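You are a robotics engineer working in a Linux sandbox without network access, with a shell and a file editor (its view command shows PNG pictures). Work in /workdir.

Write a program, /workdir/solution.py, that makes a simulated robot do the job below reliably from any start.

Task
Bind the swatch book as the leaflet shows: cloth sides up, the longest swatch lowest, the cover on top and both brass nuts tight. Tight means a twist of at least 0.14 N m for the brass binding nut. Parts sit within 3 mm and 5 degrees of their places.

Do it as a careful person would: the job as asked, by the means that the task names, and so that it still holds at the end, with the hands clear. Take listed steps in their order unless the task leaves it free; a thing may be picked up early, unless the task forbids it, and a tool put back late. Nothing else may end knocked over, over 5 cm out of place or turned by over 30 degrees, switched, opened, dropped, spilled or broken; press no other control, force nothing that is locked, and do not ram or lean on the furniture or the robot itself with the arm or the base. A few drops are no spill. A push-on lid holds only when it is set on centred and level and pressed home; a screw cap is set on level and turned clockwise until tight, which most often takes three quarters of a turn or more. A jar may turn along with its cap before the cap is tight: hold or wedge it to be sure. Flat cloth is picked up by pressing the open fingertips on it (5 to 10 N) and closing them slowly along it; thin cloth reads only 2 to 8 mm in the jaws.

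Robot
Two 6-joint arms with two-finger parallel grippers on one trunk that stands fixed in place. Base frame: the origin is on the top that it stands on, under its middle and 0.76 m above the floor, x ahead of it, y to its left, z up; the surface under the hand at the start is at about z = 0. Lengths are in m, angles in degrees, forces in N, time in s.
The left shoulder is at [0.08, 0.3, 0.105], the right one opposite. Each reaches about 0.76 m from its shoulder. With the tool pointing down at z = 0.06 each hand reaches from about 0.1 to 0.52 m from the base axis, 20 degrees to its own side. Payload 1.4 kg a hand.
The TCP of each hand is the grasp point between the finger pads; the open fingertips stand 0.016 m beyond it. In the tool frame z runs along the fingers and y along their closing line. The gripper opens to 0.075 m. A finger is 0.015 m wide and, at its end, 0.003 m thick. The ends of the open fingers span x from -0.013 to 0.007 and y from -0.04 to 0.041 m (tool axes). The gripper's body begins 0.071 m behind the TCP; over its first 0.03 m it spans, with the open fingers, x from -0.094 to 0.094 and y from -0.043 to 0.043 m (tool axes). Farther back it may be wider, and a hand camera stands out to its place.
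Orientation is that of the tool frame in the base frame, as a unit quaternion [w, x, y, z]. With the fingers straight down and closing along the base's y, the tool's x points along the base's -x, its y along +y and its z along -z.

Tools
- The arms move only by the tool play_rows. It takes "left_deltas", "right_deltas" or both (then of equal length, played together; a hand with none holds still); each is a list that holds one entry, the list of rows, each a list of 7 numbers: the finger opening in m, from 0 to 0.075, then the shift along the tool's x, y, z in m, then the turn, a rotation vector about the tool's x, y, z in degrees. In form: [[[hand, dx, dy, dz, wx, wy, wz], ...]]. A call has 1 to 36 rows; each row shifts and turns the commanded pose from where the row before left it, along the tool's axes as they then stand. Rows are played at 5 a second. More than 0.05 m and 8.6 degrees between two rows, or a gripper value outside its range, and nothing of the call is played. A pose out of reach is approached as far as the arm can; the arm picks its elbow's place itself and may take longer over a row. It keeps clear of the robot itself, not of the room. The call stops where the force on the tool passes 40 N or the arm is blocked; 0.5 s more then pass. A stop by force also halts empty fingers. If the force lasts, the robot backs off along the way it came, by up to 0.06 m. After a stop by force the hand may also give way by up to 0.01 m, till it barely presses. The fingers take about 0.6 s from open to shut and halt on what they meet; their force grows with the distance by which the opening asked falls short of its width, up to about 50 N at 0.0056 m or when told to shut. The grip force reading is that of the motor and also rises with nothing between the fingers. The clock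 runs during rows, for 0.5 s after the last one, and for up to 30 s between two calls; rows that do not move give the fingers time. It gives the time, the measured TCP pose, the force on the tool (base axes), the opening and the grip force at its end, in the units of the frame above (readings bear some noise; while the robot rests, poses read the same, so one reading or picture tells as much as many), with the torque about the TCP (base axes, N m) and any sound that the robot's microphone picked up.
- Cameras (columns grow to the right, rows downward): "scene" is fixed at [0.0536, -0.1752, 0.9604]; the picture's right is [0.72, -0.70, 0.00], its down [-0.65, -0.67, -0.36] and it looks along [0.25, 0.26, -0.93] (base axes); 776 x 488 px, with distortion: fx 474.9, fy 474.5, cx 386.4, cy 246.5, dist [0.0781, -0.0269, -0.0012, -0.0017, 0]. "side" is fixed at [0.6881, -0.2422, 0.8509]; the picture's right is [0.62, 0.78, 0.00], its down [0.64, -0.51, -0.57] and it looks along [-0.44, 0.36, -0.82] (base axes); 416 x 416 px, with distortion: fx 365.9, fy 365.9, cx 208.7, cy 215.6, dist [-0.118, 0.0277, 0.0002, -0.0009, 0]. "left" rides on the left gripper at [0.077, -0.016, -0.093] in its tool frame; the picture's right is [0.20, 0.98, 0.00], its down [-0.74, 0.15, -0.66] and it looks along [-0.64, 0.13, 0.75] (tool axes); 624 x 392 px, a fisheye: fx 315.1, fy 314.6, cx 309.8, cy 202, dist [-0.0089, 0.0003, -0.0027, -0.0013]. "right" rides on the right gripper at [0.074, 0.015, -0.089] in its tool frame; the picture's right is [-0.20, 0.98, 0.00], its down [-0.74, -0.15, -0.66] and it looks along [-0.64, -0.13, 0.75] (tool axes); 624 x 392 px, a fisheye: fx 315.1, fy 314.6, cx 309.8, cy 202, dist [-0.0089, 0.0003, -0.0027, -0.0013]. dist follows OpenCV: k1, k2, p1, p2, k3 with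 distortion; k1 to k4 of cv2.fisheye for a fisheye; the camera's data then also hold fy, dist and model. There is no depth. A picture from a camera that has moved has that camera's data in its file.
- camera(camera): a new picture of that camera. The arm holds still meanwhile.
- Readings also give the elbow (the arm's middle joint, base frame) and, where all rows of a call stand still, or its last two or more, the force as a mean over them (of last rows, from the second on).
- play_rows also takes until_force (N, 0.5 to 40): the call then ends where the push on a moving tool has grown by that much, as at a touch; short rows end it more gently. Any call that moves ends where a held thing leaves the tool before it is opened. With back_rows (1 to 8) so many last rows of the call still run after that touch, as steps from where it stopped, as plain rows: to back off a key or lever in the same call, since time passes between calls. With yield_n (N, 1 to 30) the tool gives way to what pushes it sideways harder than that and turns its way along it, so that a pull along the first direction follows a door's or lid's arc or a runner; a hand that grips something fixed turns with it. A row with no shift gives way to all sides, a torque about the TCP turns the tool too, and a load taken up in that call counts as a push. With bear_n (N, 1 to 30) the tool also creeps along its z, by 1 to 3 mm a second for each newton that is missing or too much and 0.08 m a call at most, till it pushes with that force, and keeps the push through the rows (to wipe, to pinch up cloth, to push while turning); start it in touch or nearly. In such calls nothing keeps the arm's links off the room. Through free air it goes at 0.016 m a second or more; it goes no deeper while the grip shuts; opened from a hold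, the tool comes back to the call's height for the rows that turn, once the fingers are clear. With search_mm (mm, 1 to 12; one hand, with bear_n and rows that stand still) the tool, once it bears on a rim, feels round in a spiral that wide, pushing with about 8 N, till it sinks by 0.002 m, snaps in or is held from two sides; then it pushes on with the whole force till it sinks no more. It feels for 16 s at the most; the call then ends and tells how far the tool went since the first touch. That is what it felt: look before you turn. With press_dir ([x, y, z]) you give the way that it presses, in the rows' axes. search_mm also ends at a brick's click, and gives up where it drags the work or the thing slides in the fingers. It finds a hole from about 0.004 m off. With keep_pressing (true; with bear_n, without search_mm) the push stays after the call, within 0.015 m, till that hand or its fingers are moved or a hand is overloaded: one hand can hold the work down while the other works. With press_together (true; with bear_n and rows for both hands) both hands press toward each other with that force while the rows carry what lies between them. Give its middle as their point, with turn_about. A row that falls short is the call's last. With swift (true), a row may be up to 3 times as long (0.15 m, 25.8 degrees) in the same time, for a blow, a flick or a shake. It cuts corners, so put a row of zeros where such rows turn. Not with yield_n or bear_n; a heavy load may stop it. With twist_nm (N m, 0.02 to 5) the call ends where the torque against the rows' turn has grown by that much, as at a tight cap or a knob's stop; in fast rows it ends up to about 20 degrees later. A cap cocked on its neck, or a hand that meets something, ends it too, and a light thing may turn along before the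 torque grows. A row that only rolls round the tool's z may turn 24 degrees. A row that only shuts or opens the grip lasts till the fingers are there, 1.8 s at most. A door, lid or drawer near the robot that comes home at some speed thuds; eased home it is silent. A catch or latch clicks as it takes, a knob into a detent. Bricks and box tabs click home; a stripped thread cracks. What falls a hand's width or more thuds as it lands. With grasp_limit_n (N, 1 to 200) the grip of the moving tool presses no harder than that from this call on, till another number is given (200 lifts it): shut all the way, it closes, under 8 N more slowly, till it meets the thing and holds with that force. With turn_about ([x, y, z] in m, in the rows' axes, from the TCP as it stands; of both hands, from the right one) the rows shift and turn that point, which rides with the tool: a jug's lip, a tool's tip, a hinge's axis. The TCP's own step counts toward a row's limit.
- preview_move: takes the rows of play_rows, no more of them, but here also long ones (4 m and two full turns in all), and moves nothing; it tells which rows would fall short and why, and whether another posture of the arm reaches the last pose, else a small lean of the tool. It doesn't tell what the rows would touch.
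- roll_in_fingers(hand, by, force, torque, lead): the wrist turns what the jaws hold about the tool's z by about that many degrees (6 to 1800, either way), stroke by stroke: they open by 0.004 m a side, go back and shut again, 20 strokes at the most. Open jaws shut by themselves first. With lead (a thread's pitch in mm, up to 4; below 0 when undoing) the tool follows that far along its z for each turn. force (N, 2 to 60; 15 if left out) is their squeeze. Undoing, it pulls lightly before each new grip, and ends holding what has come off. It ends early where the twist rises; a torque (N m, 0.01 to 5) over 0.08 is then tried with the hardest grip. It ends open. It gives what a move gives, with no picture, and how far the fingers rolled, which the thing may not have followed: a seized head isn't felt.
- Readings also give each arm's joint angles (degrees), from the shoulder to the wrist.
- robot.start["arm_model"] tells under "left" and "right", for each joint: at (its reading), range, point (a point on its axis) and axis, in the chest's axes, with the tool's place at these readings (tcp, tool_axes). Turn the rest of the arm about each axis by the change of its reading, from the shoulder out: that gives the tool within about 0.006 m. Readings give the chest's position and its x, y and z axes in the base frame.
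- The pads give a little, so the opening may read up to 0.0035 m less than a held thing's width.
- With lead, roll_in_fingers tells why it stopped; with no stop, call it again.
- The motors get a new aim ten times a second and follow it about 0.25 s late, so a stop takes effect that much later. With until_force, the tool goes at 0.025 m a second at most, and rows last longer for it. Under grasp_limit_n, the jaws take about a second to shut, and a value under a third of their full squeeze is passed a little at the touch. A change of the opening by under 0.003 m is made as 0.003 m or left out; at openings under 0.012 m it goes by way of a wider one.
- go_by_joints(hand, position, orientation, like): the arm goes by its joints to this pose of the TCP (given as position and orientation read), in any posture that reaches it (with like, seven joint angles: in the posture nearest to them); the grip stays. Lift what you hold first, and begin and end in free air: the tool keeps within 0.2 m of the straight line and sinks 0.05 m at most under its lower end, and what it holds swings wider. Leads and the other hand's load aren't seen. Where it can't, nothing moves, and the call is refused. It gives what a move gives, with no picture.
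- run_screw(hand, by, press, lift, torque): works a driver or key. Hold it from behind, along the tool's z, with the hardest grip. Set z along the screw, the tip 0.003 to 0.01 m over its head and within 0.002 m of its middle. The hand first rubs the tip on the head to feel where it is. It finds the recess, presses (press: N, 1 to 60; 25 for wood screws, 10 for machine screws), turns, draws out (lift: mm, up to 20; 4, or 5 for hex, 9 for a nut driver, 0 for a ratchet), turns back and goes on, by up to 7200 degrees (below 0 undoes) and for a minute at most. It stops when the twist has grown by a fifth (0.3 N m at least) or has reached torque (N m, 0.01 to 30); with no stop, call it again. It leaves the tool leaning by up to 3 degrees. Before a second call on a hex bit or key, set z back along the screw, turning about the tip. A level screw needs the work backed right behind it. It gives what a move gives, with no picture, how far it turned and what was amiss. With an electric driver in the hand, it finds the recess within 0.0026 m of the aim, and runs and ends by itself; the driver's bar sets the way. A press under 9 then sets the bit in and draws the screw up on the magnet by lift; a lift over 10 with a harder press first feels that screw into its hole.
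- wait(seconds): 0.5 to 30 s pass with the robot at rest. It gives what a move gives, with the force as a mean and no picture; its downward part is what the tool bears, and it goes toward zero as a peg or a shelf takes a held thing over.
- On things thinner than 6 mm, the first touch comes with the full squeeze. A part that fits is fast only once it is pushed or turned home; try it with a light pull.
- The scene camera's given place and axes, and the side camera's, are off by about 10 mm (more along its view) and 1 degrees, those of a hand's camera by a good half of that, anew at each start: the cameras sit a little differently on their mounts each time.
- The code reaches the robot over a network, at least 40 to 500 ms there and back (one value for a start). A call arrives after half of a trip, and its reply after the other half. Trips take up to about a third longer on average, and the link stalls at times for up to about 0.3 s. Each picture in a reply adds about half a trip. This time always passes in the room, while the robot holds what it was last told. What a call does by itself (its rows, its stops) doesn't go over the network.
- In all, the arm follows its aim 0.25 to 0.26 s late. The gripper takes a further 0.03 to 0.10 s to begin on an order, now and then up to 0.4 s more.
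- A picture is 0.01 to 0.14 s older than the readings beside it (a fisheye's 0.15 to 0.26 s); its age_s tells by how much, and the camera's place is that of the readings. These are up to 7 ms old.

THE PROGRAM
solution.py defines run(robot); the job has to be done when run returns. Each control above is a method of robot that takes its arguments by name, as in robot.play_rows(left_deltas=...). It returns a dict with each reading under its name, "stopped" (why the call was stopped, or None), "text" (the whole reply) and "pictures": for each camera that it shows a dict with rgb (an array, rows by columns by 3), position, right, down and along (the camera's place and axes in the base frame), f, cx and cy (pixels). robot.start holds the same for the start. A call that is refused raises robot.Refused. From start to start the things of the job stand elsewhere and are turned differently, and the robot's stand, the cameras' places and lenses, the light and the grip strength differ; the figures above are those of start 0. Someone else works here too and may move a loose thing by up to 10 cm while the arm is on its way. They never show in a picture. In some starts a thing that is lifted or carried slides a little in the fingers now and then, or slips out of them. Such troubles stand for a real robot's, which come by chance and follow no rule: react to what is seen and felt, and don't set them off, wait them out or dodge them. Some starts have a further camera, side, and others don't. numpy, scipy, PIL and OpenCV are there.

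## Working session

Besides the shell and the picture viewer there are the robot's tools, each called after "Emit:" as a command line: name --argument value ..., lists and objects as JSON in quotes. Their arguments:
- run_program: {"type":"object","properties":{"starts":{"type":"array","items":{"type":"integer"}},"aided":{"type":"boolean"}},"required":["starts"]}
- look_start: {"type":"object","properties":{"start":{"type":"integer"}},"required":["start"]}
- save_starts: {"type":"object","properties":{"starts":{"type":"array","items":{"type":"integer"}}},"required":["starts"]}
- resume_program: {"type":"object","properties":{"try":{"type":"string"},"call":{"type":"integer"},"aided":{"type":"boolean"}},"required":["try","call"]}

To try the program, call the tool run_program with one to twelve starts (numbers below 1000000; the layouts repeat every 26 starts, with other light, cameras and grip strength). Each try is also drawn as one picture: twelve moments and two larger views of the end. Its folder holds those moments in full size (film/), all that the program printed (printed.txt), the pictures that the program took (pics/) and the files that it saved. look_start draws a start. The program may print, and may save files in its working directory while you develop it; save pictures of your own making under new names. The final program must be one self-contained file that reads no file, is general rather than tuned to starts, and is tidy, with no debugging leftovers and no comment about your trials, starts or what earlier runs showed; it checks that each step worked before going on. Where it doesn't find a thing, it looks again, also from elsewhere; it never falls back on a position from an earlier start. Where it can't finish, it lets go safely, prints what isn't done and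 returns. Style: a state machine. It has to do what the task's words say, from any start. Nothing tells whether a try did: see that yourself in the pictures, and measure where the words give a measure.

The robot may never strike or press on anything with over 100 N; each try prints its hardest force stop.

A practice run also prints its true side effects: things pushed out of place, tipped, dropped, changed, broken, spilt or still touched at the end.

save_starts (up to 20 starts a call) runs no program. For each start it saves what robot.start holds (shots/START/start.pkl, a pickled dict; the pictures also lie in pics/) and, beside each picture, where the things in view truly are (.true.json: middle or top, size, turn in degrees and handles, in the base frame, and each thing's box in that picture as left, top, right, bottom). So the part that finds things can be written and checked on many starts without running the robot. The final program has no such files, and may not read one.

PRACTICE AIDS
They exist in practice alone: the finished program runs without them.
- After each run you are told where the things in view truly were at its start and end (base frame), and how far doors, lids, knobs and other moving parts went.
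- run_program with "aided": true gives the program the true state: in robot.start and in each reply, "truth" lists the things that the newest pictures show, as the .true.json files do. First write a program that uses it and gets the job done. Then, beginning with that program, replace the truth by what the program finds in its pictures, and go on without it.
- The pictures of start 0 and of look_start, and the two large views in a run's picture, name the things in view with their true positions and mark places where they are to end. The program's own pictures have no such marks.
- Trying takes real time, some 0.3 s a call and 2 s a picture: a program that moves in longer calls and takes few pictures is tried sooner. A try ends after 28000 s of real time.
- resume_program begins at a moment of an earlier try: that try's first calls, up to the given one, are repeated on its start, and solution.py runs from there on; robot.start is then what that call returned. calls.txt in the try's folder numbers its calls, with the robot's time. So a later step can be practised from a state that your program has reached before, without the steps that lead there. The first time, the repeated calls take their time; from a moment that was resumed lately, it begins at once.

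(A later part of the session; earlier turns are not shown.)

```bash
cd /workdir && wc -l src/*.py && cat src/a_head.py src/d_arm.py
```

```text
  204 src/a_head.py
  147 src/b_picture.py
  160 src/c_find.py
  287 src/d_arm.py
  119 src/e_parts.py
  592 src/f_binder.py
 1509 total
"""Bind the canvas swatch book: swatches, longest first, then the cover and the two nuts."""
from dataclasses import dataclass
from functools import partial
from itertools import chain, islice, product

import cv2
import numpy as np
from scipy.spatial import cKDTree
from scipy.spatial.transform import Rotation

MM = 0.001
DEG = np.pi / 180


# --------------------------------------------------------------------------------------------
# Poses are 4 x 4 matrices. A twist is a rotation vector followed by a shift.
# --------------------------------------------------------------------------------------------

def pose(axes=None, origin=(0, 0, 0)):
    result = np.eye(4)
    if axes is not None:
        result[:3, :3] = axes
    result[:3, 3] = origin
    return result


def twist(vector):
    return pose(cv2.Rodrigues(np.array(vector[:3], float))[0], vector[3:])


def untwist(frame):
    return np.r_[Rotation.from_matrix(frame[:3, :3]).as_rotvec(), frame[:3, 3]]


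def shift(x=0.0, y=0.0, z=0.0):
    return pose(None, (x, y, z))


def turn(x=0.0, y=0.0, z=0.0):
    return twist((x, y, z, 0, 0, 0))


def inverse(frame):
    return pose(frame[:3, :3].T, -frame[:3, :3].T @ frame[:3, 3])


def carry(frame, points):
    return np.asarray(points, float) @ frame[:3, :3].T + frame[:3, 3]


def flat(x, y, z, yaw):
    return shift(x, y, z) @ turn(z=yaw)


def yaw_of(frame):
    return np.arctan2(frame[1, 0], frame[0, 0])


def tilt_of(frame):
    return np.arccos(np.clip(frame[2, 2], -1, 1))


def levelled(frame, z):
    return flat(frame[0, 3], frame[1, 3], z, yaw_of(frame))


def apart(one, other):
    return np.linalg.norm((one - other)[:2, 3])


def wrapped(angle):
    return (angle + np.pi) % (2 * np.pi) - np.pi


def adjoint(frame):
    """The matrix that takes a twist from the frame's own axes to its parent's."""
    axes, origin = frame[:3, :3], frame[:3, 3]
    return np.block([[axes, np.zeros((3, 3))], [np.cross(origin, axes.T).T, axes]])


def spread(tilt, yaw, across, height):
    """The covariance of a twist with these standard deviations."""
    return np.diag(np.square([tilt, tilt, yaw, across, across, height]))


def blend(start, end, share):
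    step = untwist(inverse(start) @ end)
    return start @ twist(step * share)


# --------------------------------------------------------------------------------------------
# The kit. A plate's frame lies in its top face, midway between its holes, with x to its free
# end. The jig's frame lies on the table, midway between its posts, with x along the book.
# --------------------------------------------------------------------------------------------

LENGTHS = [length * MM for length in (175, 164, 153, 142, 131, 120, 109, 98, 87)]
WIDTH, THICKNESS, LABEL = 55 * MM, 4 * MM, 9.5 * MM
HOLES, HOLE_RADIUS, SPINE = (-24 * MM, 24 * MM), 3.5 * MM, -37 * MM
POST_TOP, POST_RADIUS, BACK_TOP, REST_TOP = 57 * MM, 2.66 * MM, 11 * MM, 13 * MM
NUT_RADIUS, NUT_HEIGHT, NUT_HEAD, NUT_BORE = 10.4 * MM, 14 * MM, 9 * MM, 2.9 * MM
THREAD_PITCH, THREAD_TURNS = 1 * MM, 5.6
JIG_MIDDLE = 53.25 * MM
BENCH = (0.0, 0.62), (-0.38, 0.64)
LEAFLET_FOOT, LEAFLET_LEAN = 0.52, 0.5

FINGER_EDGES = np.array([[4.23, 0.25, 17.18], [-7.57, -0.34, 14.56], [-55.45, 2.44, -39.83],
                         [5.78, 2.55, 16.25], [5.87, 7.42, -11.16], [6.0, 21.48, -45.13]]) * MM
FINGERTIP, WIDE_OPEN, TRAVEL = 16 * MM, 75 * MM, 100 * MM
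HAND = np.array(list(product((-0.094, 0.094), (-0.043, 0.043), (-0.071, -0.12))))
DOWNWARD, PADS = pose(np.diag([-1.0, 1.0, -1.0])), shift(z=10 * MM)
ROUGHLY = spread(3 * DEG, 3 * DEG, 0.02, 0.015)


# --------------------------------------------------------------------------------------------
# Outlines: what a camera at `eye` sees of a thing, as named runs of points with tangents.
# --------------------------------------------------------------------------------------------

def line(start, end, count, margin=2 * MM):
    start, end = np.array(start, float), np.array(end, float)
    length = np.linalg.norm(end - start)
    along = (end - start) / length
    steps = np.linspace(margin, length - margin, count)[:, None]
    return np.hstack([start + steps * along, np.tile(along, (count, 1))])


def arc(centre, radius, count, middle=0.0, span=2 * np.pi):
    angle = middle + ((np.arange(count) + 0.5) / count - 0.5) * span
    cos, sin, zero = np.cos(angle), np.sin(angle), np.zeros(count)
    return np.c_[np.array(centre) + radius * np.c_[cos, sin, zero], -sin, cos, zero]


def cylinder_sides(x, radius, low, high, eye, count):
    away = np.arctan2(-eye[1], x - eye[0])
    touch = np.pi / 2 + np.arcsin(min(1.0, radius / max(np.hypot(eye[1], x - eye[0]), MM)))
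    feet = [(x + radius * np.cos(angle), radius * np.sin(angle)) for angle in (away - touch, away + touch)]
    return np.vstack([line((*foot, low), (*foot, high), count, MM) for foot in feet]), away


def plate_outline(length, eye, with_end=True):
    end, half = SPINE + length, WIDTH / 2
    count = round(length / (3.5 * MM))
    runs = {"spine": line((SPINE, half, 0), (SPINE, -half, 0), 18),
            "near": line((SPINE, -half, 0), (end, -half, 0), count),
            "far": line((end, half, 0), (SPINE, half, 0), count),
            "hole 0": arc((HOLES[0], 0, 0), HOLE_RADIUS, 20),
            "hole 1": arc((HOLES[1], 0, 0), HOLE_RADIUS, 20)}
    if with_end:
        runs["end"] = line((end, -half, 0), (end, half, 0), 14)
    return runs


def jig_outline(eye):
    inner, rails, board = np.array([[91.15, 29.6, 10.1], [103.2, 39.95, 10.1], [104.9, 43.0, 5.5]]) * MM
    middle = np.array([JIG_MIDDLE, 0, 0])
    runs = {"inner": [], "outer": []}
    for axis, count in ((0, 16), (1, 40)):
        for sign in (1, -1):
            out = sign * (eye - middle)[axis]
            outermost = max((rails, board, board * (1, 1, 0)),
                            key=lambda edge: (edge[axis] - out) / (eye[2] - edge[2]))
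            for name, edge in (("inner", inner), ("outer", outermost)):
                ends = np.tile(edge, (2, 1))
                ends[:, axis] *= sign
                ends[0, 1 - axis] *= -1
                runs[name].append(line(*(ends + middle), count, 4 * MM))
    return {name: np.vstack(parts) for name, parts in runs.items()}


def posts_outline(stack_top, indices, eye):
    runs = {}
    for index in indices:
        sides, away = cylinder_sides(HOLES[index], POST_RADIUS, stack_top, POST_TOP - 3 * MM, eye, 12)
        tip = arc((HOLES[index], 0, POST_TOP), 2.05 * MM, 8, away, 2.4)
        runs[f"post {index}"] = np.vstack([sides, tip])
    return runs


def nut_outline(eye):
    """The nut's frame lies in its top face."""
    sides, away = cylinder_sides(0, NUT_RADIUS, -NUT_HEAD, 0, eye, 4)
    return {"rim": arc((0, 0, 0), NUT_RADIUS, 48), "bore": arc((0, 0, 0), NUT_BORE, 20),
            "wall": np.vstack([sides, arc((0, 0, -NUT_HEAD), NUT_RADIUS, 14, away + np.pi, 110 * DEG)])}


def finger_outline(opening, eye):
    corner = FINGER_EDGES + (0, opening / 2, 0)
    run = np.vstack([line(corner[0], corner[1], 6, 1.5 * MM), line(corner[1], corner[2], 20, 3 * MM),
                     line(corner[3], corner[4], 12, 1.5 * MM), line(corner[4], corner[5], 20, 3 * MM),
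                     line(corner[0], corner[3], 2, 0.5 * MM)])
    return {"one": run, "other": run * (1, -1, 1, 1, -1, 1)}


def box_edges(x_range, y_range, z_range):
    """Points along the top and bottom rims of a box."""
    corners = [(x_range[0], y_range[0]), (x_range[1], y_range[0]), (x_range[1], y_range[1]), (x_range[0], y_range[1])]
    return np.vstack([line((*corners[i - 1], z), (*corners[i], z), 12, 0)[:, :3] for i in range(4) for z in z_range])


def patch(x_range, half_width):
    """Points that cover a level rectangle."""
    xs, ys = (np.linspace(low, high, int((high - low) / (8 * MM)) + 2) for low, high in (x_range, (-half_width, half_width)))
    return np.array([(x, y, 0) for x in xs for y in ys])


# --------------------------------------------------------------------------------------------
# An arm: kinematics, calibration from what its camera sees, and motion
# --------------------------------------------------------------------------------------------

class Setback(Exception):
    """A step did not work as meant."""


class Arm:
    JOINTS = [0, 1, 3, 4, 5, 6]
    # Calibration: joint offsets, joint sag per lever, camera mount, the jig's x, y and yaw.
    PRIOR = np.r_[np.zeros(6), 0, -0.03, -0.03, -0.15, -0.15, 0, np.zeros(9)]
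    PRIOR_SPREAD = np.r_[[0.025] * 6, 1e-6, 0.05, 0.05, 0.15, 0.15, 1e-6, [0.008] * 3, [0.006] * 3, 0.02, 0.02, 0.03]
    FRICTION = 0.2 * DEG
    PLAY = spread(0.12 * DEG, 0.12 * DEG, 0.6 * MM, 0.4 * MM)

    def __init__(self, robot, side):
        self.robot, self.side = robot, side
        start = robot.start
        model = start["arm_model"][side]
        chest = pose(np.array(start["chest axes"]).T, start["chest position"])
        self.home = np.radians(model["at"])[self.JOINTS]
        self.limits = np.radians(model["range"])[self.JOINTS]
        self.points = carry(chest, np.array(model["point"])[self.JOINTS])
        axes = np.array(model["axis"])[self.JOINTS] @ chest[:3, :3].T
        self.axes = axes / np.linalg.norm(axes, axis=1, keepdims=True)
        self.home_tool = chest @ pose(Rotation.from_matrix(np.array(model["tool_axes"]).T).as_matrix(), model["tcp"])
        self.take(start)
        self.command = self.read_tool
        self.trim = np.zeros(6)
        self.jaws = self.sent_jaws = WIDE_OPEN
        self.stopped = False
        self.nominal_mount = inverse(self.read_tool) @ camera_pose(start["pictures"][side])
        self.calibration = self.PRIOR.copy()
        self.sightings = []
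        self.mount_fits = []
        self.first_jig = None

    # Kinematics

    def chain(self, joints):
        """The tool's pose, and each joint's twist in the base frame."""
        frame, twists = np.eye(4), np.empty((6, 6))
        for index, (point, axis, angle) in enumerate(zip(self.points, self.axes, joints - self.home)):
            (x, y, z), (a, b, c) = frame[:3, :3] @ point + frame[:3, 3], frame[:3, :3] @ axis
            twists[:, index] = a, b, c, y * c - z * b, z * a - x * c, x * b - y * a
            rotation = cv2.Rodrigues(axis * angle)[0]
            frame = frame @ pose(rotation, point - rotation @ point)
        return frame @ self.home_tool, twists

    def levers(self, joints):
        tool, twists = self.chain(joints)
        x, y, _ = carry(tool, (-0.04, 0, -0.12))
        return twists[5] + twists[0] * y - twists[1] * x

    def true_chain(self, joints):
        return self.chain(joints + self.calibration[:6] + self.calibration[6:12] * self.levers(joints))

    def solve(self, goal, joints, chain=None):
        """Joints near the given ones that put the tool at the goal, and how far they miss it."""
        joints, scale = joints.copy(), np.repeat([0.2, 1.0], 3)
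        for _ in range(25):
            tool, twists = (chain or self.true_chain)(joints)
            error = untwist(inverse(tool) @ goal) * scale
            if np.linalg.norm(error) < 2e-5:
                break
            jacobian = (adjoint(inverse(tool)) @ twists) * scale[:, None]
            step = np.linalg.solve(jacobian.T @ jacobian + 2e-5 * np.eye(6), jacobian.T @ error)
            joints += step * min(1.0, 0.4 / (np.abs(step).max() + 1e-9))
        return joints, np.linalg.norm(error)

    def posture(self, goal):
        """The elbow-up joints for a tool pose, and the angle by which they keep off their limits."""
        bearing = np.arctan2(*(carry(goal, (-0.044, 0, -0.185)) - self.points[0])[1::-1])
        seed = np.radians([0, 25, 80, 70, 90, 0])
        seed[0] = bearing * np.sign(self.axes[0, 2])
        seed[5] = wrapped(yaw_of(goal) - bearing - np.pi) * np.sign(self.axes[5, 2])
        joints, miss = self.solve(goal, seed)
        room = np.minimum(joints - self.limits[:, 0], self.limits[:, 1] - joints) - (0, 0, 12 * DEG, 0, 0, 0)
        return joints, room.min() if miss < 0.5 * MM else -np.inf

    def reaches(self, *goals):
        return all(self.posture(goal)[1] > 2 * DEG for goal in goals)

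    def has_room(self, *goals):
        """Whether the robot's own body leaves the hand room to go to these poses, and a little nearer."""
        outward = goals[-1][:2, 3] - self.points[0, :2]
        if np.linalg.norm(outward) > 0.21:
            return True
        postures = [self.posture(shift(*-5 * MM * outward / np.linalg.norm(outward)) @ goal)[0] for goal in goals]
        poses = [self.chain(joints + self.trim)[0] for joints in self.curve(self.joints, postures[0])[::4] + postures]
        rows = [self.row(start, end) for start, end in zip([self.command] + poses, poses)]
        return "body" not in self.robot.preview_move(**{f"{self.side}_deltas": [rows]})["text"]

    # Calibration

    @property
    def mount(self):
        return self.nominal_mount @ twist(self.calibration[12:18])

    @property
    def jig(self):
        x, y, yaw = self.calibration[18:]
        return self.first_jig @ flat(x, y, 0, yaw)

    @property
    def jig_sights(self):
        return sum(sighting[-1] is None for sighting in self.sightings)

    @property
    def tool(self):
        return self.true_chain(self.joints)[0]

    def learn_mount(self, picture):
        """Find the camera's place on the hand from the fingers in its picture."""
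        outline, guess = partial(finger_outline, self.opening), inverse(self.nominal_mount)
        lever = adjoint(self.nominal_mount)
        doubt = lever @ np.diag(self.PRIOR_SPREAD[12:18] ** 2) @ lever.T
        starts = [picture.best_shift(outline, shift(z=depth) @ guess, guess[:2, :3], 11 * MM, MM, picture.lens)
                  for depth in np.arange(-15, 16, 6) * MM]
        fit = max((picture.fit(outline, guess, doubt, 6, picture.lens, start) for start in starts), key=Fit.count)
        if min(fit.share("one"), fit.share("other")) < 0.6:
            return False
        self.mount_fits.append((untwist(guess @ inverse(fit.in_camera)), lever.T @ fit.information @ lever))
        self.calibrate()
        return True

    def learn(self, picture, fit, height=None):
        """Calibrate with a sight of the jig, or of a thing that lies level at a known height."""
        noise = np.linalg.inv(fit.information + np.linalg.inv(spread(0.5, 0.5, 0.1, 0.1))) + self.PLAY
        if height is not None:
            noise += spread(0.15 * DEG, 1.0, 1.0, 0.3 * MM)
        self.sightings.append((picture.joints, self.levers(picture.joints), fit.in_camera, np.linalg.inv(noise), height))
        self.calibrate()
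        picture.eye = self.true_chain(picture.joints)[0] @ self.mount

    def calibrate(self):
        for _ in range(3):
            normal = np.diag(self.PRIOR_SPREAD ** -2)
            gradient = normal @ (self.calibration - self.PRIOR)
            for value, information in self.mount_fits:
                normal[12:18, 12:18] += information
                gradient[12:18] += information @ (self.calibration[12:18] - value)
            for joints, levers, in_camera, information, height in self.sightings:
                tool, twists = self.chain(joints + self.calibration[:6] + self.calibration[6:12] * levers)
                seen = tool @ self.mount @ in_camera
                error = untwist(inverse(self.jig if height is None else levelled(seen, height)) @ seen)
                moves = adjoint(inverse(seen)) @ twists
                jig_moves = -np.eye(6)[:, [3, 4, 2]] * (height is None)
                jacobian = np.hstack([moves, moves * levers, adjoint(inverse(in_camera)), jig_moves])
                weight = information / max(1.0, np.sqrt(error @ information @ error / 12))
                normal += jacobian.T @ weight @ jacobian
                gradient += jacobian.T @ weight @ error
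            self.calibration = self.calibration - np.linalg.solve(normal, gradient)

    # Readings

    def take(self, reply):
        side = self.side
        w, x, y, z = reply[f"{side}_orientation"]
        self.read_tool = pose(Rotation.from_quat([x, y, z, w]).as_matrix(), reply[f"{side}_position"])
        rough = np.radians(reply[f"{side}_joint angles"])[self.JOINTS]
        self.joints = self.solve(self.read_tool, rough, self.chain)[0]
        self.opening = reply[f"{side}_opening"]
        self.force = np.array(reply.get(f"{side}_mean force", reply[f"{side}_wrist_force"]))
        self.reply = reply

    def picture_from(self, data):
        picture = Picture(data, self.tool @ self.mount)
        picture.joints = self.joints
        camera = inverse(self.mount)
        bodies = [box_edges((-0.09, 0.012), (-0.07, 0.07), (-0.1, -0.066))]
        corner = FINGER_EDGES + (0, self.opening / 2, 0)
        base = np.array([[6 * MM, self.opening / 2, -0.056], corner[5] + (0, 2 * MM, -9 * MM), corner[5] + (-0.05, 0, -0.02)])
        for part in (corner[[0, 1, 2, 3, 4]], np.vstack([corner[[1, 2, 4, 5]], base])):
            bodies += [part, part * (1, -1, 1)]
        picture.clear = picture.without(*(carry(camera, body) for body in bodies))
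        return picture

    def look(self):
        return self.picture_from(self.robot.camera(camera=self.side)["pictures"][self.side])

    # Motion

    def row(self, start, end):
        step = untwist(inverse(start) @ end)
        return [float(value) for value in (self.jaws, *step[3:], *np.degrees(step[:3]))]

    def play(self, poses, hold, **options):
        """Set the jaws, then lead the command through these poses (as read); tell whether it got to the last."""
        frames = [self.command] * (1 if self.jaws == self.sent_jaws else 2)
        most = 20 * DEG if options.get("swift") else 8.4 * DEG
        for goal in poses:
            last, step = frames[-1], untwist(inverse(frames[-1]) @ goal)
            count = max(1, int(np.ceil(max(np.linalg.norm(step[:3]) / most, np.linalg.norm(step[3:]) / 0.045))))
            frames += [blend(last, goal, (index + 1) / count) for index in range(count)]
        frames += frames[-1:] * hold
        return all(self.play_rows(frames[first:first + 37], **options) for first in range(0, len(frames) - 1, 36))

    def play_rows(self, frames, **options):
        rows = [self.row(start, end) for start, end in zip(frames, frames[1:])]
        self.take(self.robot.play_rows(**{f"{self.side}_deltas": [rows]}, **options))
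        lag = untwist(inverse(frames[-1]) @ self.read_tool)
        self.stopped = bool(self.reply["stopped"] or "out of reach" in self.reply["text"]
                            or np.linalg.norm(lag[3:]) > 0.025 or np.linalg.norm(lag[:3]) > 6 * DEG)
        self.command, self.sent_jaws = frames[-1], self.jaws
        if self.stopped:
            self.resync()
        return not self.stopped

    def resync(self):
        """Infer the command from where the arm rests."""
        self.command = self.chain(self.joints + self.trim)[0]

    def follow(self, path, hold=1, **options):
        """Move along a path of joints, leading each by what its friction would make it trail."""
        poses = []
        for last, joints in zip([self.joints] + path, path):
            lead = self.trim + self.FRICTION * np.clip((joints - last) / (0.1 * DEG), -1, 1)
            poses.append(self.chain(np.clip(joints + lead, *(self.limits + (DEG, -DEG)).T))[0])
        return self.play(poses, hold, **options)

    def retrim(self, joints):
        self.trim = np.clip(self.trim + 0.4 * (joints - self.joints), -1.5 * DEG, 1.5 * DEG)

    def straight(self, *goals, step=0.02, angle=8.01 * DEG):
        """The path of joints for straight lines through true tool poses."""
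        path, last = [self.joints], self.tool
        for goal in goals:
            way = untwist(inverse(last) @ goal)
            count = max(1, int(np.ceil(max(np.linalg.norm(way[:3]) / angle, np.linalg.norm(way[3:]) / step))))
            for index in range(count):
                path.append(self.solve(blend(last, goal, (index + 1) / count), path[-1])[0])
            last = goal
        return path[1:]

    def glide(self, *goals, step=0.02, hold=1):
        if not self.follow(self.straight(*goals, step=step), hold):
            raise Setback(f"the {self.side} arm was stopped: {self.reply['stopped']}")

    def curve(self, first, final):
        """The path of joints round the arm's base, with the tool's height changing evenly."""
        start, goal = self.true_chain(first)[0], self.true_chain(final)[0]
        count = int(max(np.abs(final - first).max() / (6.5 * DEG), np.linalg.norm((goal - start)[:3, 3]) / 0.028)) + 2
        path = []
        for share in (np.arange(count) + 1) / count:
            share -= 0.3 * np.sin(2 * np.pi * share) / (2 * np.pi)
            joints = first + share * (final - first)
            frame = self.true_chain(joints)[0]
            frame[0, 3] = min(frame[0, 3], max(start[0, 3], goal[0, 3], LEAFLET_FOOT - 0.07))
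            frame[2, 3] = max(frame[2, 3], start[2, 3] + share * (goal[2, 3] - start[2, 3]))
            path.append(self.solve(frame, joints)[0])
        return path

    def swing(self, final):
        """Move through free air to these joints, rising first if the hand is low."""
        path = self.straight(self.raised()) if self.tool[2, 3] < TRAVEL - 0.015 else []
        if not self.follow(path + self.curve((path or [self.joints])[-1], final), 2):
            raise Setback(f"the {self.side} arm was stopped on its way: {self.reply['stopped']}")
        self.retrim(final)

    def swing_to(self, goal):
        self.swing(self.posture(goal)[0])

    def raised(self):
        return shift(z=max(0.0, TRAVEL - self.tool[2, 3])) @ self.tool

    def miss(self, goal):
        return np.linalg.norm(untwist(inverse(self.tool) @ goal) * (0.03, 0.03, 0.03, 1, 1, 0.5))

    def settle(self, goal, tolerance=0.6 * MM, tries=4):
        """Nudge the tool, in free air, until it rests on the goal."""
        for _ in range(tries):
            if self.miss(goal) < tolerance:
                break
            self.glide(goal)
            self.retrim(self.solve(goal, self.joints)[0])

    def set_jaws(self, opening, **options):
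        self.jaws, self.sent_jaws = opening, None
        self.play([], 0, **options)

    def let_go(self, opening):
        strained = self.stopped
        self.set_jaws(opening)
        if strained:
            self.resync()
```

```bash
cd /workdir && cat src/e_parts.py && cat dev/plan1.py
```

```text
# --------------------------------------------------------------------------------------------
# The parts, and how the hand takes them. A grip is the tool's pose in the part's frame.
# --------------------------------------------------------------------------------------------

def stack_top(layers):
    return BACK_TOP + layers * THICKNESS


def pinch(x, depth, yaw, pitch):
    """The grip that has the fingertips this deep below the part's top face."""
    return flat(x, 0, -depth, yaw) @ DOWNWARD @ turn(y=pitch) @ shift(z=-FINGERTIP)


def fingertip_height(tool):
    return carry(tool, FINGER_EDGES[:2])[:, 2].min()


def clearance(points, obstacles):
    return obstacles.query(points[:, :2])[0].min()


class Plate:
    """A swatch or the cover; `layer` counts up from the book's back."""
    width, height, gap, squeeze, size_doubt = WIDTH, THICKNESS, WIDE_OPEN, 25, 0.002
    levels = (THICKNESS, REST_TOP + THICKNESS)
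    posts, bores, sink = (0, 1), HOLES, 3.2 * MM
    find = staticmethod(find_plates)

    def __init__(self, layer):
        self.length = LENGTHS[layer]
        self.name = "the cover" if self.length == LENGTHS[-1] else f"the swatch of {self.length / MM:.0f} mm"
        self.middle = SPINE + self.length / 2
        self.seat = shift(z=stack_top(layer + 1))
        self.outline = partial(plate_outline, self.length)
        self.body = box_edges((SPINE, SPINE + self.length), (-WIDTH / 2, WIDTH / 2), (-THICKNESS, 0))
        self.footprint = patch((SPINE, SPINE + self.length), WIDTH / 2 + 12 * MM)

    def grips(self, frame, obstacles):
        """Across the plate, from either end; first the upright ones at its middle, which reach between the rest's rails."""
        deep = min(THICKNESS + 3 * MM, (frame @ shift(self.middle))[2, 3] + 0.5 * MM)
        return [(frame, pinch(self.middle + offset, THICKNESS if offset else deep, yaw, pitch * DEG))
                for offset in (0, -0.03, 0.03, -0.05, 0.05) if abs(offset) < self.length / 2 - 0.012
                for pitch in (0, -8, 8, -15, 15, -21, 21) for yaw in (0, np.pi)]

    def shows(self, fit):
        edges = "near", "far", "spine", "end"
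        return fit.share("near", "far") > 0.7 and fit.share(*edges) > 0.7 and fit.count(*edges) > 35


class Nut:
    """A binding nut, for the post with this index."""
    length, width, height, gap, squeeze, size_doubt = 0.0, 2 * NUT_RADIUS, NUT_HEIGHT, 40 * MM, 200, 0.025
    turning_gap, light_squeeze, twist = 35 * MM, 15, 0.2
    levels, middle, depth, bores, sink = (NUT_HEIGHT,), 0.0, 10.5 * MM, (0.0,), 2.4 * MM
    find, outline = staticmethod(find_nuts), staticmethod(nut_outline)
    body = np.vstack([arc((0, 0, z), NUT_RADIUS, 16)[:, :3] for z in (-NUT_HEIGHT, 0)])
    footprint = patch((-NUT_RADIUS, NUT_RADIUS), NUT_RADIUS)

    def __init__(self, post):
        self.name = ("the first nut", "the second nut")[post]
        self.posts = (post,)
        self.seat = shift(HOLES[post], 0, stack_top(len(LENGTHS)) + NUT_HEIGHT)

    def grips(self, frame, obstacles):
        """From all sides, first those that keep the fingers off other things and the hand off the leaflet."""
        fingers = np.array([(x, y, 0) for x in (-8 * MM, 4 * MM, 16 * MM) for y in (-25 * MM, 25 * MM)])

        def cost(option):
            turned, grip = option
            past_leaflet = (carry(turned @ grip, HAND) @ (1, 0, -LEAFLET_LEAN)).max() - LEAFLET_FOOT
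            room = min(clearance(carry(turned, fingers), obstacles), 15 * MM)
            return 2 * max(0.0, past_leaflet) - 3 * room + 0.04 * abs(grip[2, 0]) + 2 * MM * abs(turned[0, 0])

        frames = [flat(*frame[:3, 3], yaw) for yaw in np.arange(0, 360, 15) * DEG]
        grips = [pinch(0, self.depth, 0, pitch * DEG) for pitch in (0, -10, 10, -20, 20)]
        return sorted(product(frames, grips), key=cost)

    def turning_grip(self, arm, frame):
        """The grip that allows this arm the longest stroke on the post, and the yaws of that stroke."""
        grips = [pinch(0, self.depth, 0, pitch * DEG) for pitch in (0, -8, 8)]
        grip, yaws = max(((grip, sweep(arm, frame, inverse(grip))) for grip in grips), key=lambda option: min(len(option[1]), 18))
        if len(yaws) < 4:
            raise Setback("the arm cannot turn it")
        return grip, yaws

    def shows(self, fit):
        return fit.share("rim") > 0.6 and fit.share("rim", "bore") > 0.55 and fit.count() > 35


def view_of(part, frame, grip):
    """The tool's pose, drawn back from a grip, at which its camera sees the whole part."""
    back = np.sign(grip[0, 0]) * max(0.0, part.length / 2 - 0.04)
    return frame @ shift(back) @ grip @ shift(z=-0.07 - abs(grip[0, 3] - part.middle))


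def upright(held, most):
    """The hold as it would be if the part had swung no farther than this between the pads."""
    swing = np.arctan2(-held[0, 2], -held[2, 2])
    return PADS @ turn(y=np.clip(swing, -most, most) - swing) @ inverse(PADS) @ held


def sweep(arm, axis, held):
    """The yaws, clockwise, through which this arm can turn a nut on an axis without letting go."""
    middle = np.arctan2(*(axis[:2, 3] - arm.points[0, :2])[::-1])
    yaws = middle + np.arange(104, -105, -8) * DEG
    good = np.r_[0, [arm.reaches(flat(*axis[:3, 3], yaw) @ inverse(held)) for yaw in yaws], 0]
    first, last = max(np.flatnonzero(np.diff(good)).reshape(-1, 2), key=np.ptp, default=(0, 0))
    return yaws[first:last]


@dataclass
class Plan:
    """How to take a part; `stopover` is where to set it down for another grip, if that is needed."""
    arm: Arm
    frame: np.ndarray
    grip: np.ndarray
    stopover: np.ndarray = None


import sys,pickle,time; sys.path.insert(0,'/workdir/dev')
from lib import *
from base import load, truth
S=np.array([[0,63,-58,70],[-21,-15,-58,119],[94,-20,-108,73],[-38,13,-57,121],[96,-23,-70,61]])*MM
class R:
    Refused=KeyError; n=0
    def preview_move(s,**k):
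        s.n+=1; (key,(rows,)),=k.items(); a=s.B.arms[key[:-7]]; T=a.command; m=(1,1 if a.side=='left' else -1,1)
        for r in rows:
            T=T@twist(np.r_[np.radians(r[4:]),r[1:4]]); C=carry(T,S[:,:3]*m)-[*a.points[0,:2],0]; C[:,2]=np.maximum(C[:,2]-.106,0)
            if (np.linalg.norm(C,axis=1)<S[:,3]+.002).any(): return {'text':'body'}
        return {'text':'ok'}
order='blue beige green yellow red grey teal orange cover'.split()
for s in map(int,sys.argv[1:]):
    T=truth(s); r=R(); r.start=load(s); B=r.B=Binder(r); t0=time.time()
    f=find_jig(p:=Picture(r.start['pictures']['scene'])); jy=(p.eye@f.in_camera)[1,3]-JIG_MIDDLE if f else .11
    jy={25:.01,11:.11}.get(s, .19 if s in (17,18,23) else .06 if jy<.1 else .16)
    for a in B.arms.values(): a.first_jig=flat(.28,jy+JIG_MIDDLE,0,-90*DEG); a.joints=PARKED.copy(); a.command=a.chain(PARKED)[0]
    P=[]
    for n in order:
        x=[x for x in T if (n+' canvas' in x['name'] or n=='cover' and 'book cover' in x['name'])]
        P.append(Spot(x[0]['size'][0],flat(*x[0]['centre'][:2],.017,x[0]['yaw']*DEG)@shift(-x[0]['size'][0]/2-SPINE),.2) if x else None)
    P+=[Spot(0.0,flat(*x['centre'][:2],.014,0),.2) for x in T if 'binding nut' in x['name']]
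    B.spots=[x for x in P if x]; out=[]
    for sp in P:
        if sp:
            try:
                pl=B.plan_for(sp.frame,B.arms.values()); g=pl.grip
                if sp.length:
                    o=pl.arm.side[0]+'SR'[int(g[0,0]>0)]+f"{np.degrees(np.arcsin(-g[2,0])):.0f}".replace('-0','0'); B.rests.append(carry(sp.frame@shift(B.part.middle),patch((-.04,.04),.042)))
                    off=(g@shift(z=FINGERTIP))[0,3]-B.part.middle
                    if abs(off)>.001: o+=f"@{off*1e3:.0f}"
                else: o=pl.arm.side[0]+f"{np.degrees(yaw_of(pl.frame)):.0f}p{np.degrees(np.arcsin(-g[2,0])):.0f}/{len(sweep(pl.arm,B.book(pl.arm)@B.part.seat,inverse(g)))}"
                if pl.stopover is not None: o+=f">{pl.stopover[0,3]:.2f},{pl.stopover[1,3]:.2f},{np.degrees(yaw_of(pl.stopover)):.0f}"
            except Setback as e: o='X'
            B.spots=[x for x in B.spots if x is not sp]
        else: o='?'
        out.append(o.ljust(4)); B.tick_off()
    print('%2d %.2f'%(s,jy),'|'.join(out),f"{time.time()-t0:.0f}s pv{r.n}",flush=True)
```

```bash
cd /workdir && sed -n 1,330p src/f_binder.py
```

```text
# --------------------------------------------------------------------------------------------
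# The job, as a state machine: each state does one step, checks it and returns the next state
# --------------------------------------------------------------------------------------------

PARKED = np.radians((0, -20, 95, 85, 90, 0))
VIEWPOINTS = [(side, np.radians(joints)) for side, joints in (
    ("left", (68, 8, 67, 85, 90, -25)), ("left", (55, -10, 85, 85, 90, -40)), ("left", (20, -20, 95, 85, 90, -70)),
    ("left", (-12, -20, 95, 85, 90, -100)), ("left", (-40, -15, 90, 85, 90, -110)), ("left", (-5, -20, 95, 85, 90, -10)),
    ("left", (15, -20, 95, 85, 90, 90)), ("right", (-55, -10, 85, 85, 90, 40)), ("right", (-25, -20, 95, 85, 90, -90)),
    ("right", (-10, -20, 95, 85, 90, 80)))]
VIEWPOINT_CHANGE = np.radians((-8, 5, -5, 0, 0, 7))
NUDGES = np.array([(0, 0), (0, 0), (-2.5, 0), (2.5, 0), (0, -2.5), (0, 2.5)]) * MM
WIGGLE = np.vstack([arc((0, 0, -5.5 * MM), 2.5 * MM, 10)[:, :3], (0, 0, -6.5 * MM)])
MOST_SETBACKS, MOST_STEPS = 8, 200


class Binder:
    def __init__(self, robot):
        self.robot = robot
        self.arms = {side: Arm(robot, side) for side in ("left", "right")}
        self.arm = self.arms["left"]
        self.todo = [Plate(layer) for layer in range(len(LENGTHS))] + [Nut(post) for post in (0, 1)]
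        self.done = []
        self.spots, self.rests = [], []
        self.back = np.eye(4)
        self.plan = self.held = self.first_held = self.nut = None
        self.surveys = self.steps = self.setbacks = self.presses = self.turns = 0
        self.at_book = False

    def run(self):
        state = self.prepare
        while state:
            self.steps += 1
            try:
                state = state()
            except (Setback, self.robot.Refused) as trouble:
                print(f"Setback with {self.part.name}: {trouble}")
                self.setbacks += 1
                state = self.recover
            if self.setbacks > MOST_SETBACKS or self.steps > MOST_STEPS:
                state = self.give_up()

    @property
    def part(self):
        return self.todo[0]

    @property
    def layers(self):
        return min(len(self.done), len(LENGTHS))

    def book(self, arm=None):
        return (arm or self.arm).jig @ self.back

    # Looking

    def use(self, arm):
        """Make this the working arm, with the other one out of the way."""
        for other in self.arms.values():
            if other is not arm:
                self.park(other)
        self.arm = arm

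    @staticmethod
    def park(arm):
        if np.abs(arm.joints - PARKED).max() > 5 * DEG:
            arm.swing(PARKED)

    def pictures_all_round(self):
        change = VIEWPOINT_CHANGE * (0, 1, -1)[self.surveys % 3]
        self.surveys += 1
        for side, joints in VIEWPOINTS:
            self.use(self.arms[side])
            self.arm.swing(joints + change)
            yield self.arm.look()
        self.park(self.arm)
        for camera in {"scene", "side"} & set(self.robot.start["pictures"]):
            yield Picture(self.robot.camera(camera=camera)["pictures"][camera])

    def is_bound(self, spot, eye):
        """Whether a sight is that of the book itself."""
        if spot.length == 0:
            places = [self.book() @ part.seat for part in self.done[len(LENGTHS):]]
        elif abs(np.sin(yaw_of(spot.frame) - yaw_of(self.book()))) < 0.2:
            places = [self.book() @ shift(x, 0, stack_top(self.layers)) for x in np.arange(-0.03, 0.13, 0.01)]
        else:
            places = []
        ray = (spot.frame - eye)[:3, 3] / spot.distance
        return any(np.linalg.norm(np.cross(ray, (place - eye)[:3, 3])) < 8 * MM + 0.025 * spot.distance
                   and (spot.distance > 0.28 or spot.frame[2, 3] < place[2, 3] + 20 * MM) for place in places)

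    def notice(self, picture, finders, height=0.012):
        """Note the loose parts in a picture; nearer sights overrule farther ones."""
        seen = []
        for spot in (spot for find in finders for spot in find(picture, height)):
            if spot.frame[0, 3] > LEAFLET_FOOT + 0.045 or self.is_bound(spot, picture.eye):
                continue
            same = [old for old in self.spots if (old.length == 0) == (spot.length == 0)
                    and apart(old.frame, spot.frame) < 0.015 + 0.04 * max(old.distance, spot.distance)]
            if not any(old in seen or (np.isnan(old.length), old.distance) < (np.isnan(spot.length), spot.distance)
                       for old in same):
                self.spots = [old for old in self.spots if old not in same] + [spot]
                seen.append(spot)
        return seen

    def forget(self, frame):
        self.spots = [spot for spot in self.spots
                      if apart(spot.frame, frame) > 0.03 or spot.mismatch(self.part) == np.inf]

    def see_book(self, picture, parts):
        """Calibrate on the jig, and measure the posts: the book's back has some play in it."""
        arm, camera = self.arm, inverse(picture.eye)
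        hiding = [] if self.held is None else [carry(inverse(arm.mount) @ self.held, self.part.body)]
        bound = [carry(camera @ self.book() @ part.seat, part.body) for part in parts]
        fit = picture.fit(jig_outline, camera @ arm.jig, spread(DEG, DEG, 4 * MM, 3 * MM), 6, picture.without(*hiding, *bound))
        if fit.share() > 0.65 and fit.count() > 30:
            arm.learn(picture, fit)
        layers = min(len(parts), len(LENGTHS))
        if layers == len(LENGTHS):
            cover = parts[layers - 1]
            fit = picture.fit(cover.outline, inverse(picture.eye) @ self.book() @ cover.seat,
                              spread(DEG, DEG, 2 * MM, 2 * MM), 4, picture.without(*hiding, *bound[layers:]))
            if cover.shows(fit):
                arm.learn(picture, fit, cover.seat[2, 3])
        if len(parts) - layers == len(HOLES):
            return
        outline = partial(posts_outline, stack_top(layers), range(len(parts) - layers, len(HOLES)))
        mask = picture.without(*hiding)
        guess = inverse(picture.eye) @ self.book()
        start = picture.best_shift(outline, guess, np.eye(3)[:2], 4 * MM, 0.5 * MM, mask)
        doubt = spread(0.1 * DEG, DEG, 2 * MM, 0.2 * MM)
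        fit = max((picture.fit(outline, guess, doubt, 3, mask, frame) for frame in (guess, start)), key=lambda fit: fit.score)
        if fit.share() > 0.65 and fit.count() > 14:
            seen = inverse(arm.jig) @ picture.eye @ fit.in_camera @ shift(z=POST_TOP)
            self.back = levelled(seen, 0)

    def measure_held(self, picture):
        """Measure how the part lies in the fingers, for it may have slid or swung; tell whether it shows."""
        arm, part = self.arm, self.part
        mask = picture.clear if isinstance(part, Plate) else picture.lens
        guess, pads = inverse(arm.mount) @ self.held, inverse(self.held) @ PADS
        lever = adjoint(pads)
        doubt = lever @ np.diag(np.square([1.5 * DEG, 20 * DEG, 1.5 * DEG, 15 * MM, 1.5 * MM, 15 * MM])) @ lever.T
        starts = [guess] + [picture.best_shift(part.outline, guess @ pads @ turn(y=swing * DEG) @ inverse(pads),
                                               pads[:3, [0, 2]].T, 12 * MM, MM, mask) for swing in (0, -7, 7, -15, 15, -25, 25)]
        fit = max((picture.fit(part.outline, guess, doubt, 4, mask, start) for start in starts), key=lambda fit: fit.score)
        if part.shows(fit):
            expected = inverse(arm.mount) @ self.first_held
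            slide = 0.5 * MM + 0.4 * np.linalg.norm((fit.in_camera - expected)[:3, 3])
            self.held = arm.mount @ fit.drawn_to(expected, spread(1, 1, slide, slide), part.size_doubt)
        return part.shows(fit)

    def see_held(self):
        picture = self.arm.look()
        if not (self.is_holding() and self.measure_held(picture)):
            raise Setback("it is not in the fingers as it should be")
        return picture

    def see_nut(self, height_doubt):
        """Measure the nut on its post; tell whether it is there."""
        picture, part = self.arm.look(), self.part
        to_go = max(0.0, THREAD_TURNS - self.turns) * THREAD_PITCH
        expected = inverse(picture.eye) @ self.book() @ part.seat @ shift(z=to_go)
        starts = [expected @ shift(z=height) for height in np.arange(-4, 9, 2) * MM]
        fit = max((picture.fit(part.outline, start, spread(DEG, 0.1 * DEG, 2 * MM, 2 * MM), 5, picture.lens) for start in starts),
                  key=lambda fit: fit.score)
        nut = picture.eye @ fit.drawn_to(expected, spread(1, 1, 1.2 * MM, height_doubt), part.size_doubt)
        self.nut = levelled(nut, nut[2, 3])
        return part.shows(fit) and apart(nut, self.book() @ part.seat) < 5 * MM

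    def is_holding(self):
        return self.arm.jaws == 0 and abs(self.arm.opening - self.part.width) < 5 * MM

    # Planning

    def obstacles(self, apart_from=None):
        """What is known to stand on the bench, save the part at this frame."""
        points = [carry(self.arm.jig @ shift(JIG_MIDDLE), patch((-0.125, 0.125), 0.043))] + self.rests
        points += [spot.footprint() for spot in self.spots if apart_from is None or apart(spot.frame, apart_from) > 10 * MM]
        points += [arm.points[0] + patch((-0.06, 0.04), 0.1) for arm in self.arms.values()]
        return cKDTree(np.vstack(points)[:, :2])

    def entry(self, arm, held):
        """Where the part is when it just touches the tips of its posts; None if the arm cannot work there."""
        part = self.part
        seat = self.book(arm) @ part.seat
        if tilt_of(held @ DOWNWARD) > 26 * DEG or abs(inverse(held)[0, 3] - part.middle) > 22 * MM:
            return None
        for yaw in sweep(arm, seat, held)[:-8] if isinstance(part, Nut) else [yaw_of(seat)]:
            entry = flat(*seat[:2, 3], POST_TOP + part.height, yaw)
            if arm.reaches(levelled(entry, seat[2, 3]) @ inverse(held), shift(z=0.03) @ entry @ inverse(held)):
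                return entry
        return None

    def pickups(self, frame, arms, obstacles, direct):
        """The ways to take the part from this place; direct ones also bring it onto its posts."""
        part = self.part
        for (turned, grip), arm in product(part.grips(frame, obstacles), arms):
            stations = view_of(part, turned, grip), shift(z=0.035) @ turned @ grip, turned @ grip, shift(z=0.07) @ turned @ grip
            if (arm.reaches(*stations) and not (direct and self.entry(arm, inverse(grip)) is None)
                    and arm.has_room(*stations)):
                yield Plan(arm, turned, grip)

    def stopover(self, arm, held):
        """A free place on the bench where this arm can set the part down and from where it can be bound."""
        part, jig, obstacles = self.part, arm.jig, self.obstacles()
        places = [flat(x, y, part.height, yaw_of(jig) + yaw) @ shift(-part.middle) for x, y, yaw
                  in product(np.arange(0.15, 0.47, 0.015), np.arange(-0.1, 0.4, 0.02), np.arange(0, 360, 30) * DEG)]
        rooms = [min(clearance(carry(place, part.footprint), obstacles), 35 * MM) for place in places]
        askew = [abs(wrapped(yaw_of(place) - yaw_of(jig))) for place in places]
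        for index in np.argsort([0.05 * apart(place, jig) + 0.005 * angle - room for place, room, angle in zip(places, rooms, askew)]):
            stations = shift(z=0.08) @ places[index] @ inverse(held), places[index] @ inverse(held)
            if (rooms[index] > 10 * MM and arm.reaches(*stations) and arm.has_room(*stations)
                    and any(self.pickups(places[index], self.arms.values(), obstacles, direct=True))):
                return places[index]
        return None

    def plan_for(self, frame, *choices):
        """A direct plan, from the first choice of arms that has one, or else one with a stopover."""
        obstacles = self.obstacles(frame)
        for arms in choices:
            if plan := next(self.pickups(frame, arms, obstacles, direct=True), None):
                return plan
        for plan in islice(self.pickups(frame, choices[-1], obstacles, direct=False), 6):
            plan.stopover = self.stopover(plan.arm, inverse(plan.grip))
            if plan.stopover is not None:
                return plan
        self.forget(frame)
        raise Setback("no arm can take it from where it lies")

    # States: getting ready

    def prepare(self):
        for arm in self.arms.values():
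            if not arm.learn_mount(arm.picture_from(self.robot.start["pictures"][arm.side])):
                self.park(arm)
                arm.learn_mount(arm.look())
        return self.locate_jig

    def locate_jig(self):
        for picture in chain([Picture(self.robot.start["pictures"]["scene"])], self.pictures_all_round()):
            if fit := find_jig(picture):
                for arm in self.arms.values():
                    arm.first_jig = levelled(picture.eye @ fit.in_camera, 0)
                self.calibrate_on_jig(self.arms["left"])
                return self.survey
        raise Setback("the jig is not to be seen")

    def calibrate_on_jig(self, arm):
        self.use(arm)
        views = [(x, y, yaw + back) for back in (0, 180) for x, y, yaw in ((0, 0, 0), (0.01, 0.03, 35), (0.01, -0.03, -30))]
        for x, y, yaw in views:
            view = arm.jig @ flat(x + 0.1 * (abs(yaw) > 90), y, 0.11, yaw * DEG) @ DOWNWARD
            if arm.jig_sights < 3 and arm.reaches(view):
                arm.swing_to(view)
                picture = arm.look()
                if fit := find_jig(picture):
                    arm.learn(picture, fit)
        if not arm.jig_sights:
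            raise Setback("the jig is not where it seemed to be")

    def survey(self):
        """Look all round: at first for the whole kit, later only for the part that is missing."""
        if self.setbacks > MOST_SETBACKS / 2:
            self.spots = []
        from_scratch = not self.spots
        for picture in self.pictures_all_round():
            self.notice(picture, (find_plates, find_nuts))
            found = any(spot.mismatch(self.part) < 6 * MM for spot in self.spots)
            if found and (not from_scratch or sum(np.isfinite(spot.length) for spot in self.spots) >= len(self.todo)):
                break
        if all(spot.mismatch(self.part) == np.inf for spot in self.spots):
            raise Setback("it is not to be seen")
        return self.choose

    # States: fetching a part

    def choose(self):
        if not self.todo:
            return self.finish
        spot = min(self.spots, key=lambda spot: spot.mismatch(self.part) + 0.01 * spot.distance, default=None)
        if spot is None or spot.mismatch(self.part) == np.inf:
            return self.survey
        self.plan = self.plan_for(spot.frame if spot.distance < 0.28 else levelled(spot.frame, self.part.levels[-1]),
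                                  self.arms.values())
        return self.approach

    def approach(self):
        """Look at the part from close by: it may be another one, or have been moved."""
        part, plan, arm = self.part, self.plan, self.plan.arm
        if plan.stopover is None and not arm.jig_sights:
            self.calibrate_on_jig(arm)
        self.use(arm)
        arm.jaws = part.gap
        arm.swing_to(view_of(part, plan.frame, plan.grip))
        picture = arm.look()
        self.forget(plan.frame)
        seen = self.notice(picture, [part.find], max(0.012, plan.frame[2, 3] - 0.004))
        spot = min((spot for spot in seen if spot.mismatch(part) < 6 * MM), key=lambda spot: apart(spot.frame, plan.frame), default=None)
        if spot is None:
            raise Setback("it is not where it was seen")
        if apart(spot.frame, plan.frame) > 0.04:
            return self.choose
        spot.frame = self.measure(picture, spot.frame, ROUGHLY)
        self.plan = self.plan_for(spot.frame, [arm], self.arms.values())
        nearby = np.linalg.norm(untwist(inverse(self.plan.grip) @ inverse(self.plan.frame) @ arm.tool)[:3]) < 35 * DEG
        return self.grasp if self.plan.arm is arm and nearby else self.approach

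    def measure(self, picture, frame, doubt):
        """The part's pose from a near picture; one that lies level also calibrates the arm."""
        part, guess = self.part, inverse(picture.eye) @ frame
        starts = guess, picture.best_shift(part.outline, guess, np.eye(3)[:2], 8 * MM, MM)
        fit = max((picture.fit(part.outline, guess, doubt, 5, start=start) for start in starts), key=lambda fit: fit.score)
        if not part.shows(fit):
            raise Setback("it is no longer under the hand")
        frame = picture.eye @ fit.in_camera
        level = min(part.levels, key=lambda level: abs(level - frame[2, 3]))
        if abs(level - frame[2, 3]) < 7 * MM and tilt_of(frame) < 7 * DEG:
            if isinstance(part, Plate):
                self.arm.learn(picture, fit, level)
            expected = inverse(picture.eye) @ levelled(frame, level)
            frame = picture.eye @ fit.drawn_to(expected, spread(1, 1, 1, MM), part.size_doubt)
            if abs(level - frame[2, 3]) < 3 * MM and (isinstance(part, Nut) or tilt_of(frame) < 3 * DEG):
                frame = levelled(frame, (level + frame[2, 3]) / 2)
        return frame

    def grasp(self):
        arm, part, plan = self.arm, self.part, self.plan
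        arm.glide(shift(z=0.035) @ plan.frame @ plan.grip, shift(z=0.018) @ plan.frame @ plan.grip, hold=2)
        frame = self.measure(arm.look(), plan.frame, spread(DEG, DEG, 4 * MM, 2 * MM))
        arm.glide(shift(z=0.012) @ frame @ plan.grip, frame @ plan.grip, step=4 * MM)
```

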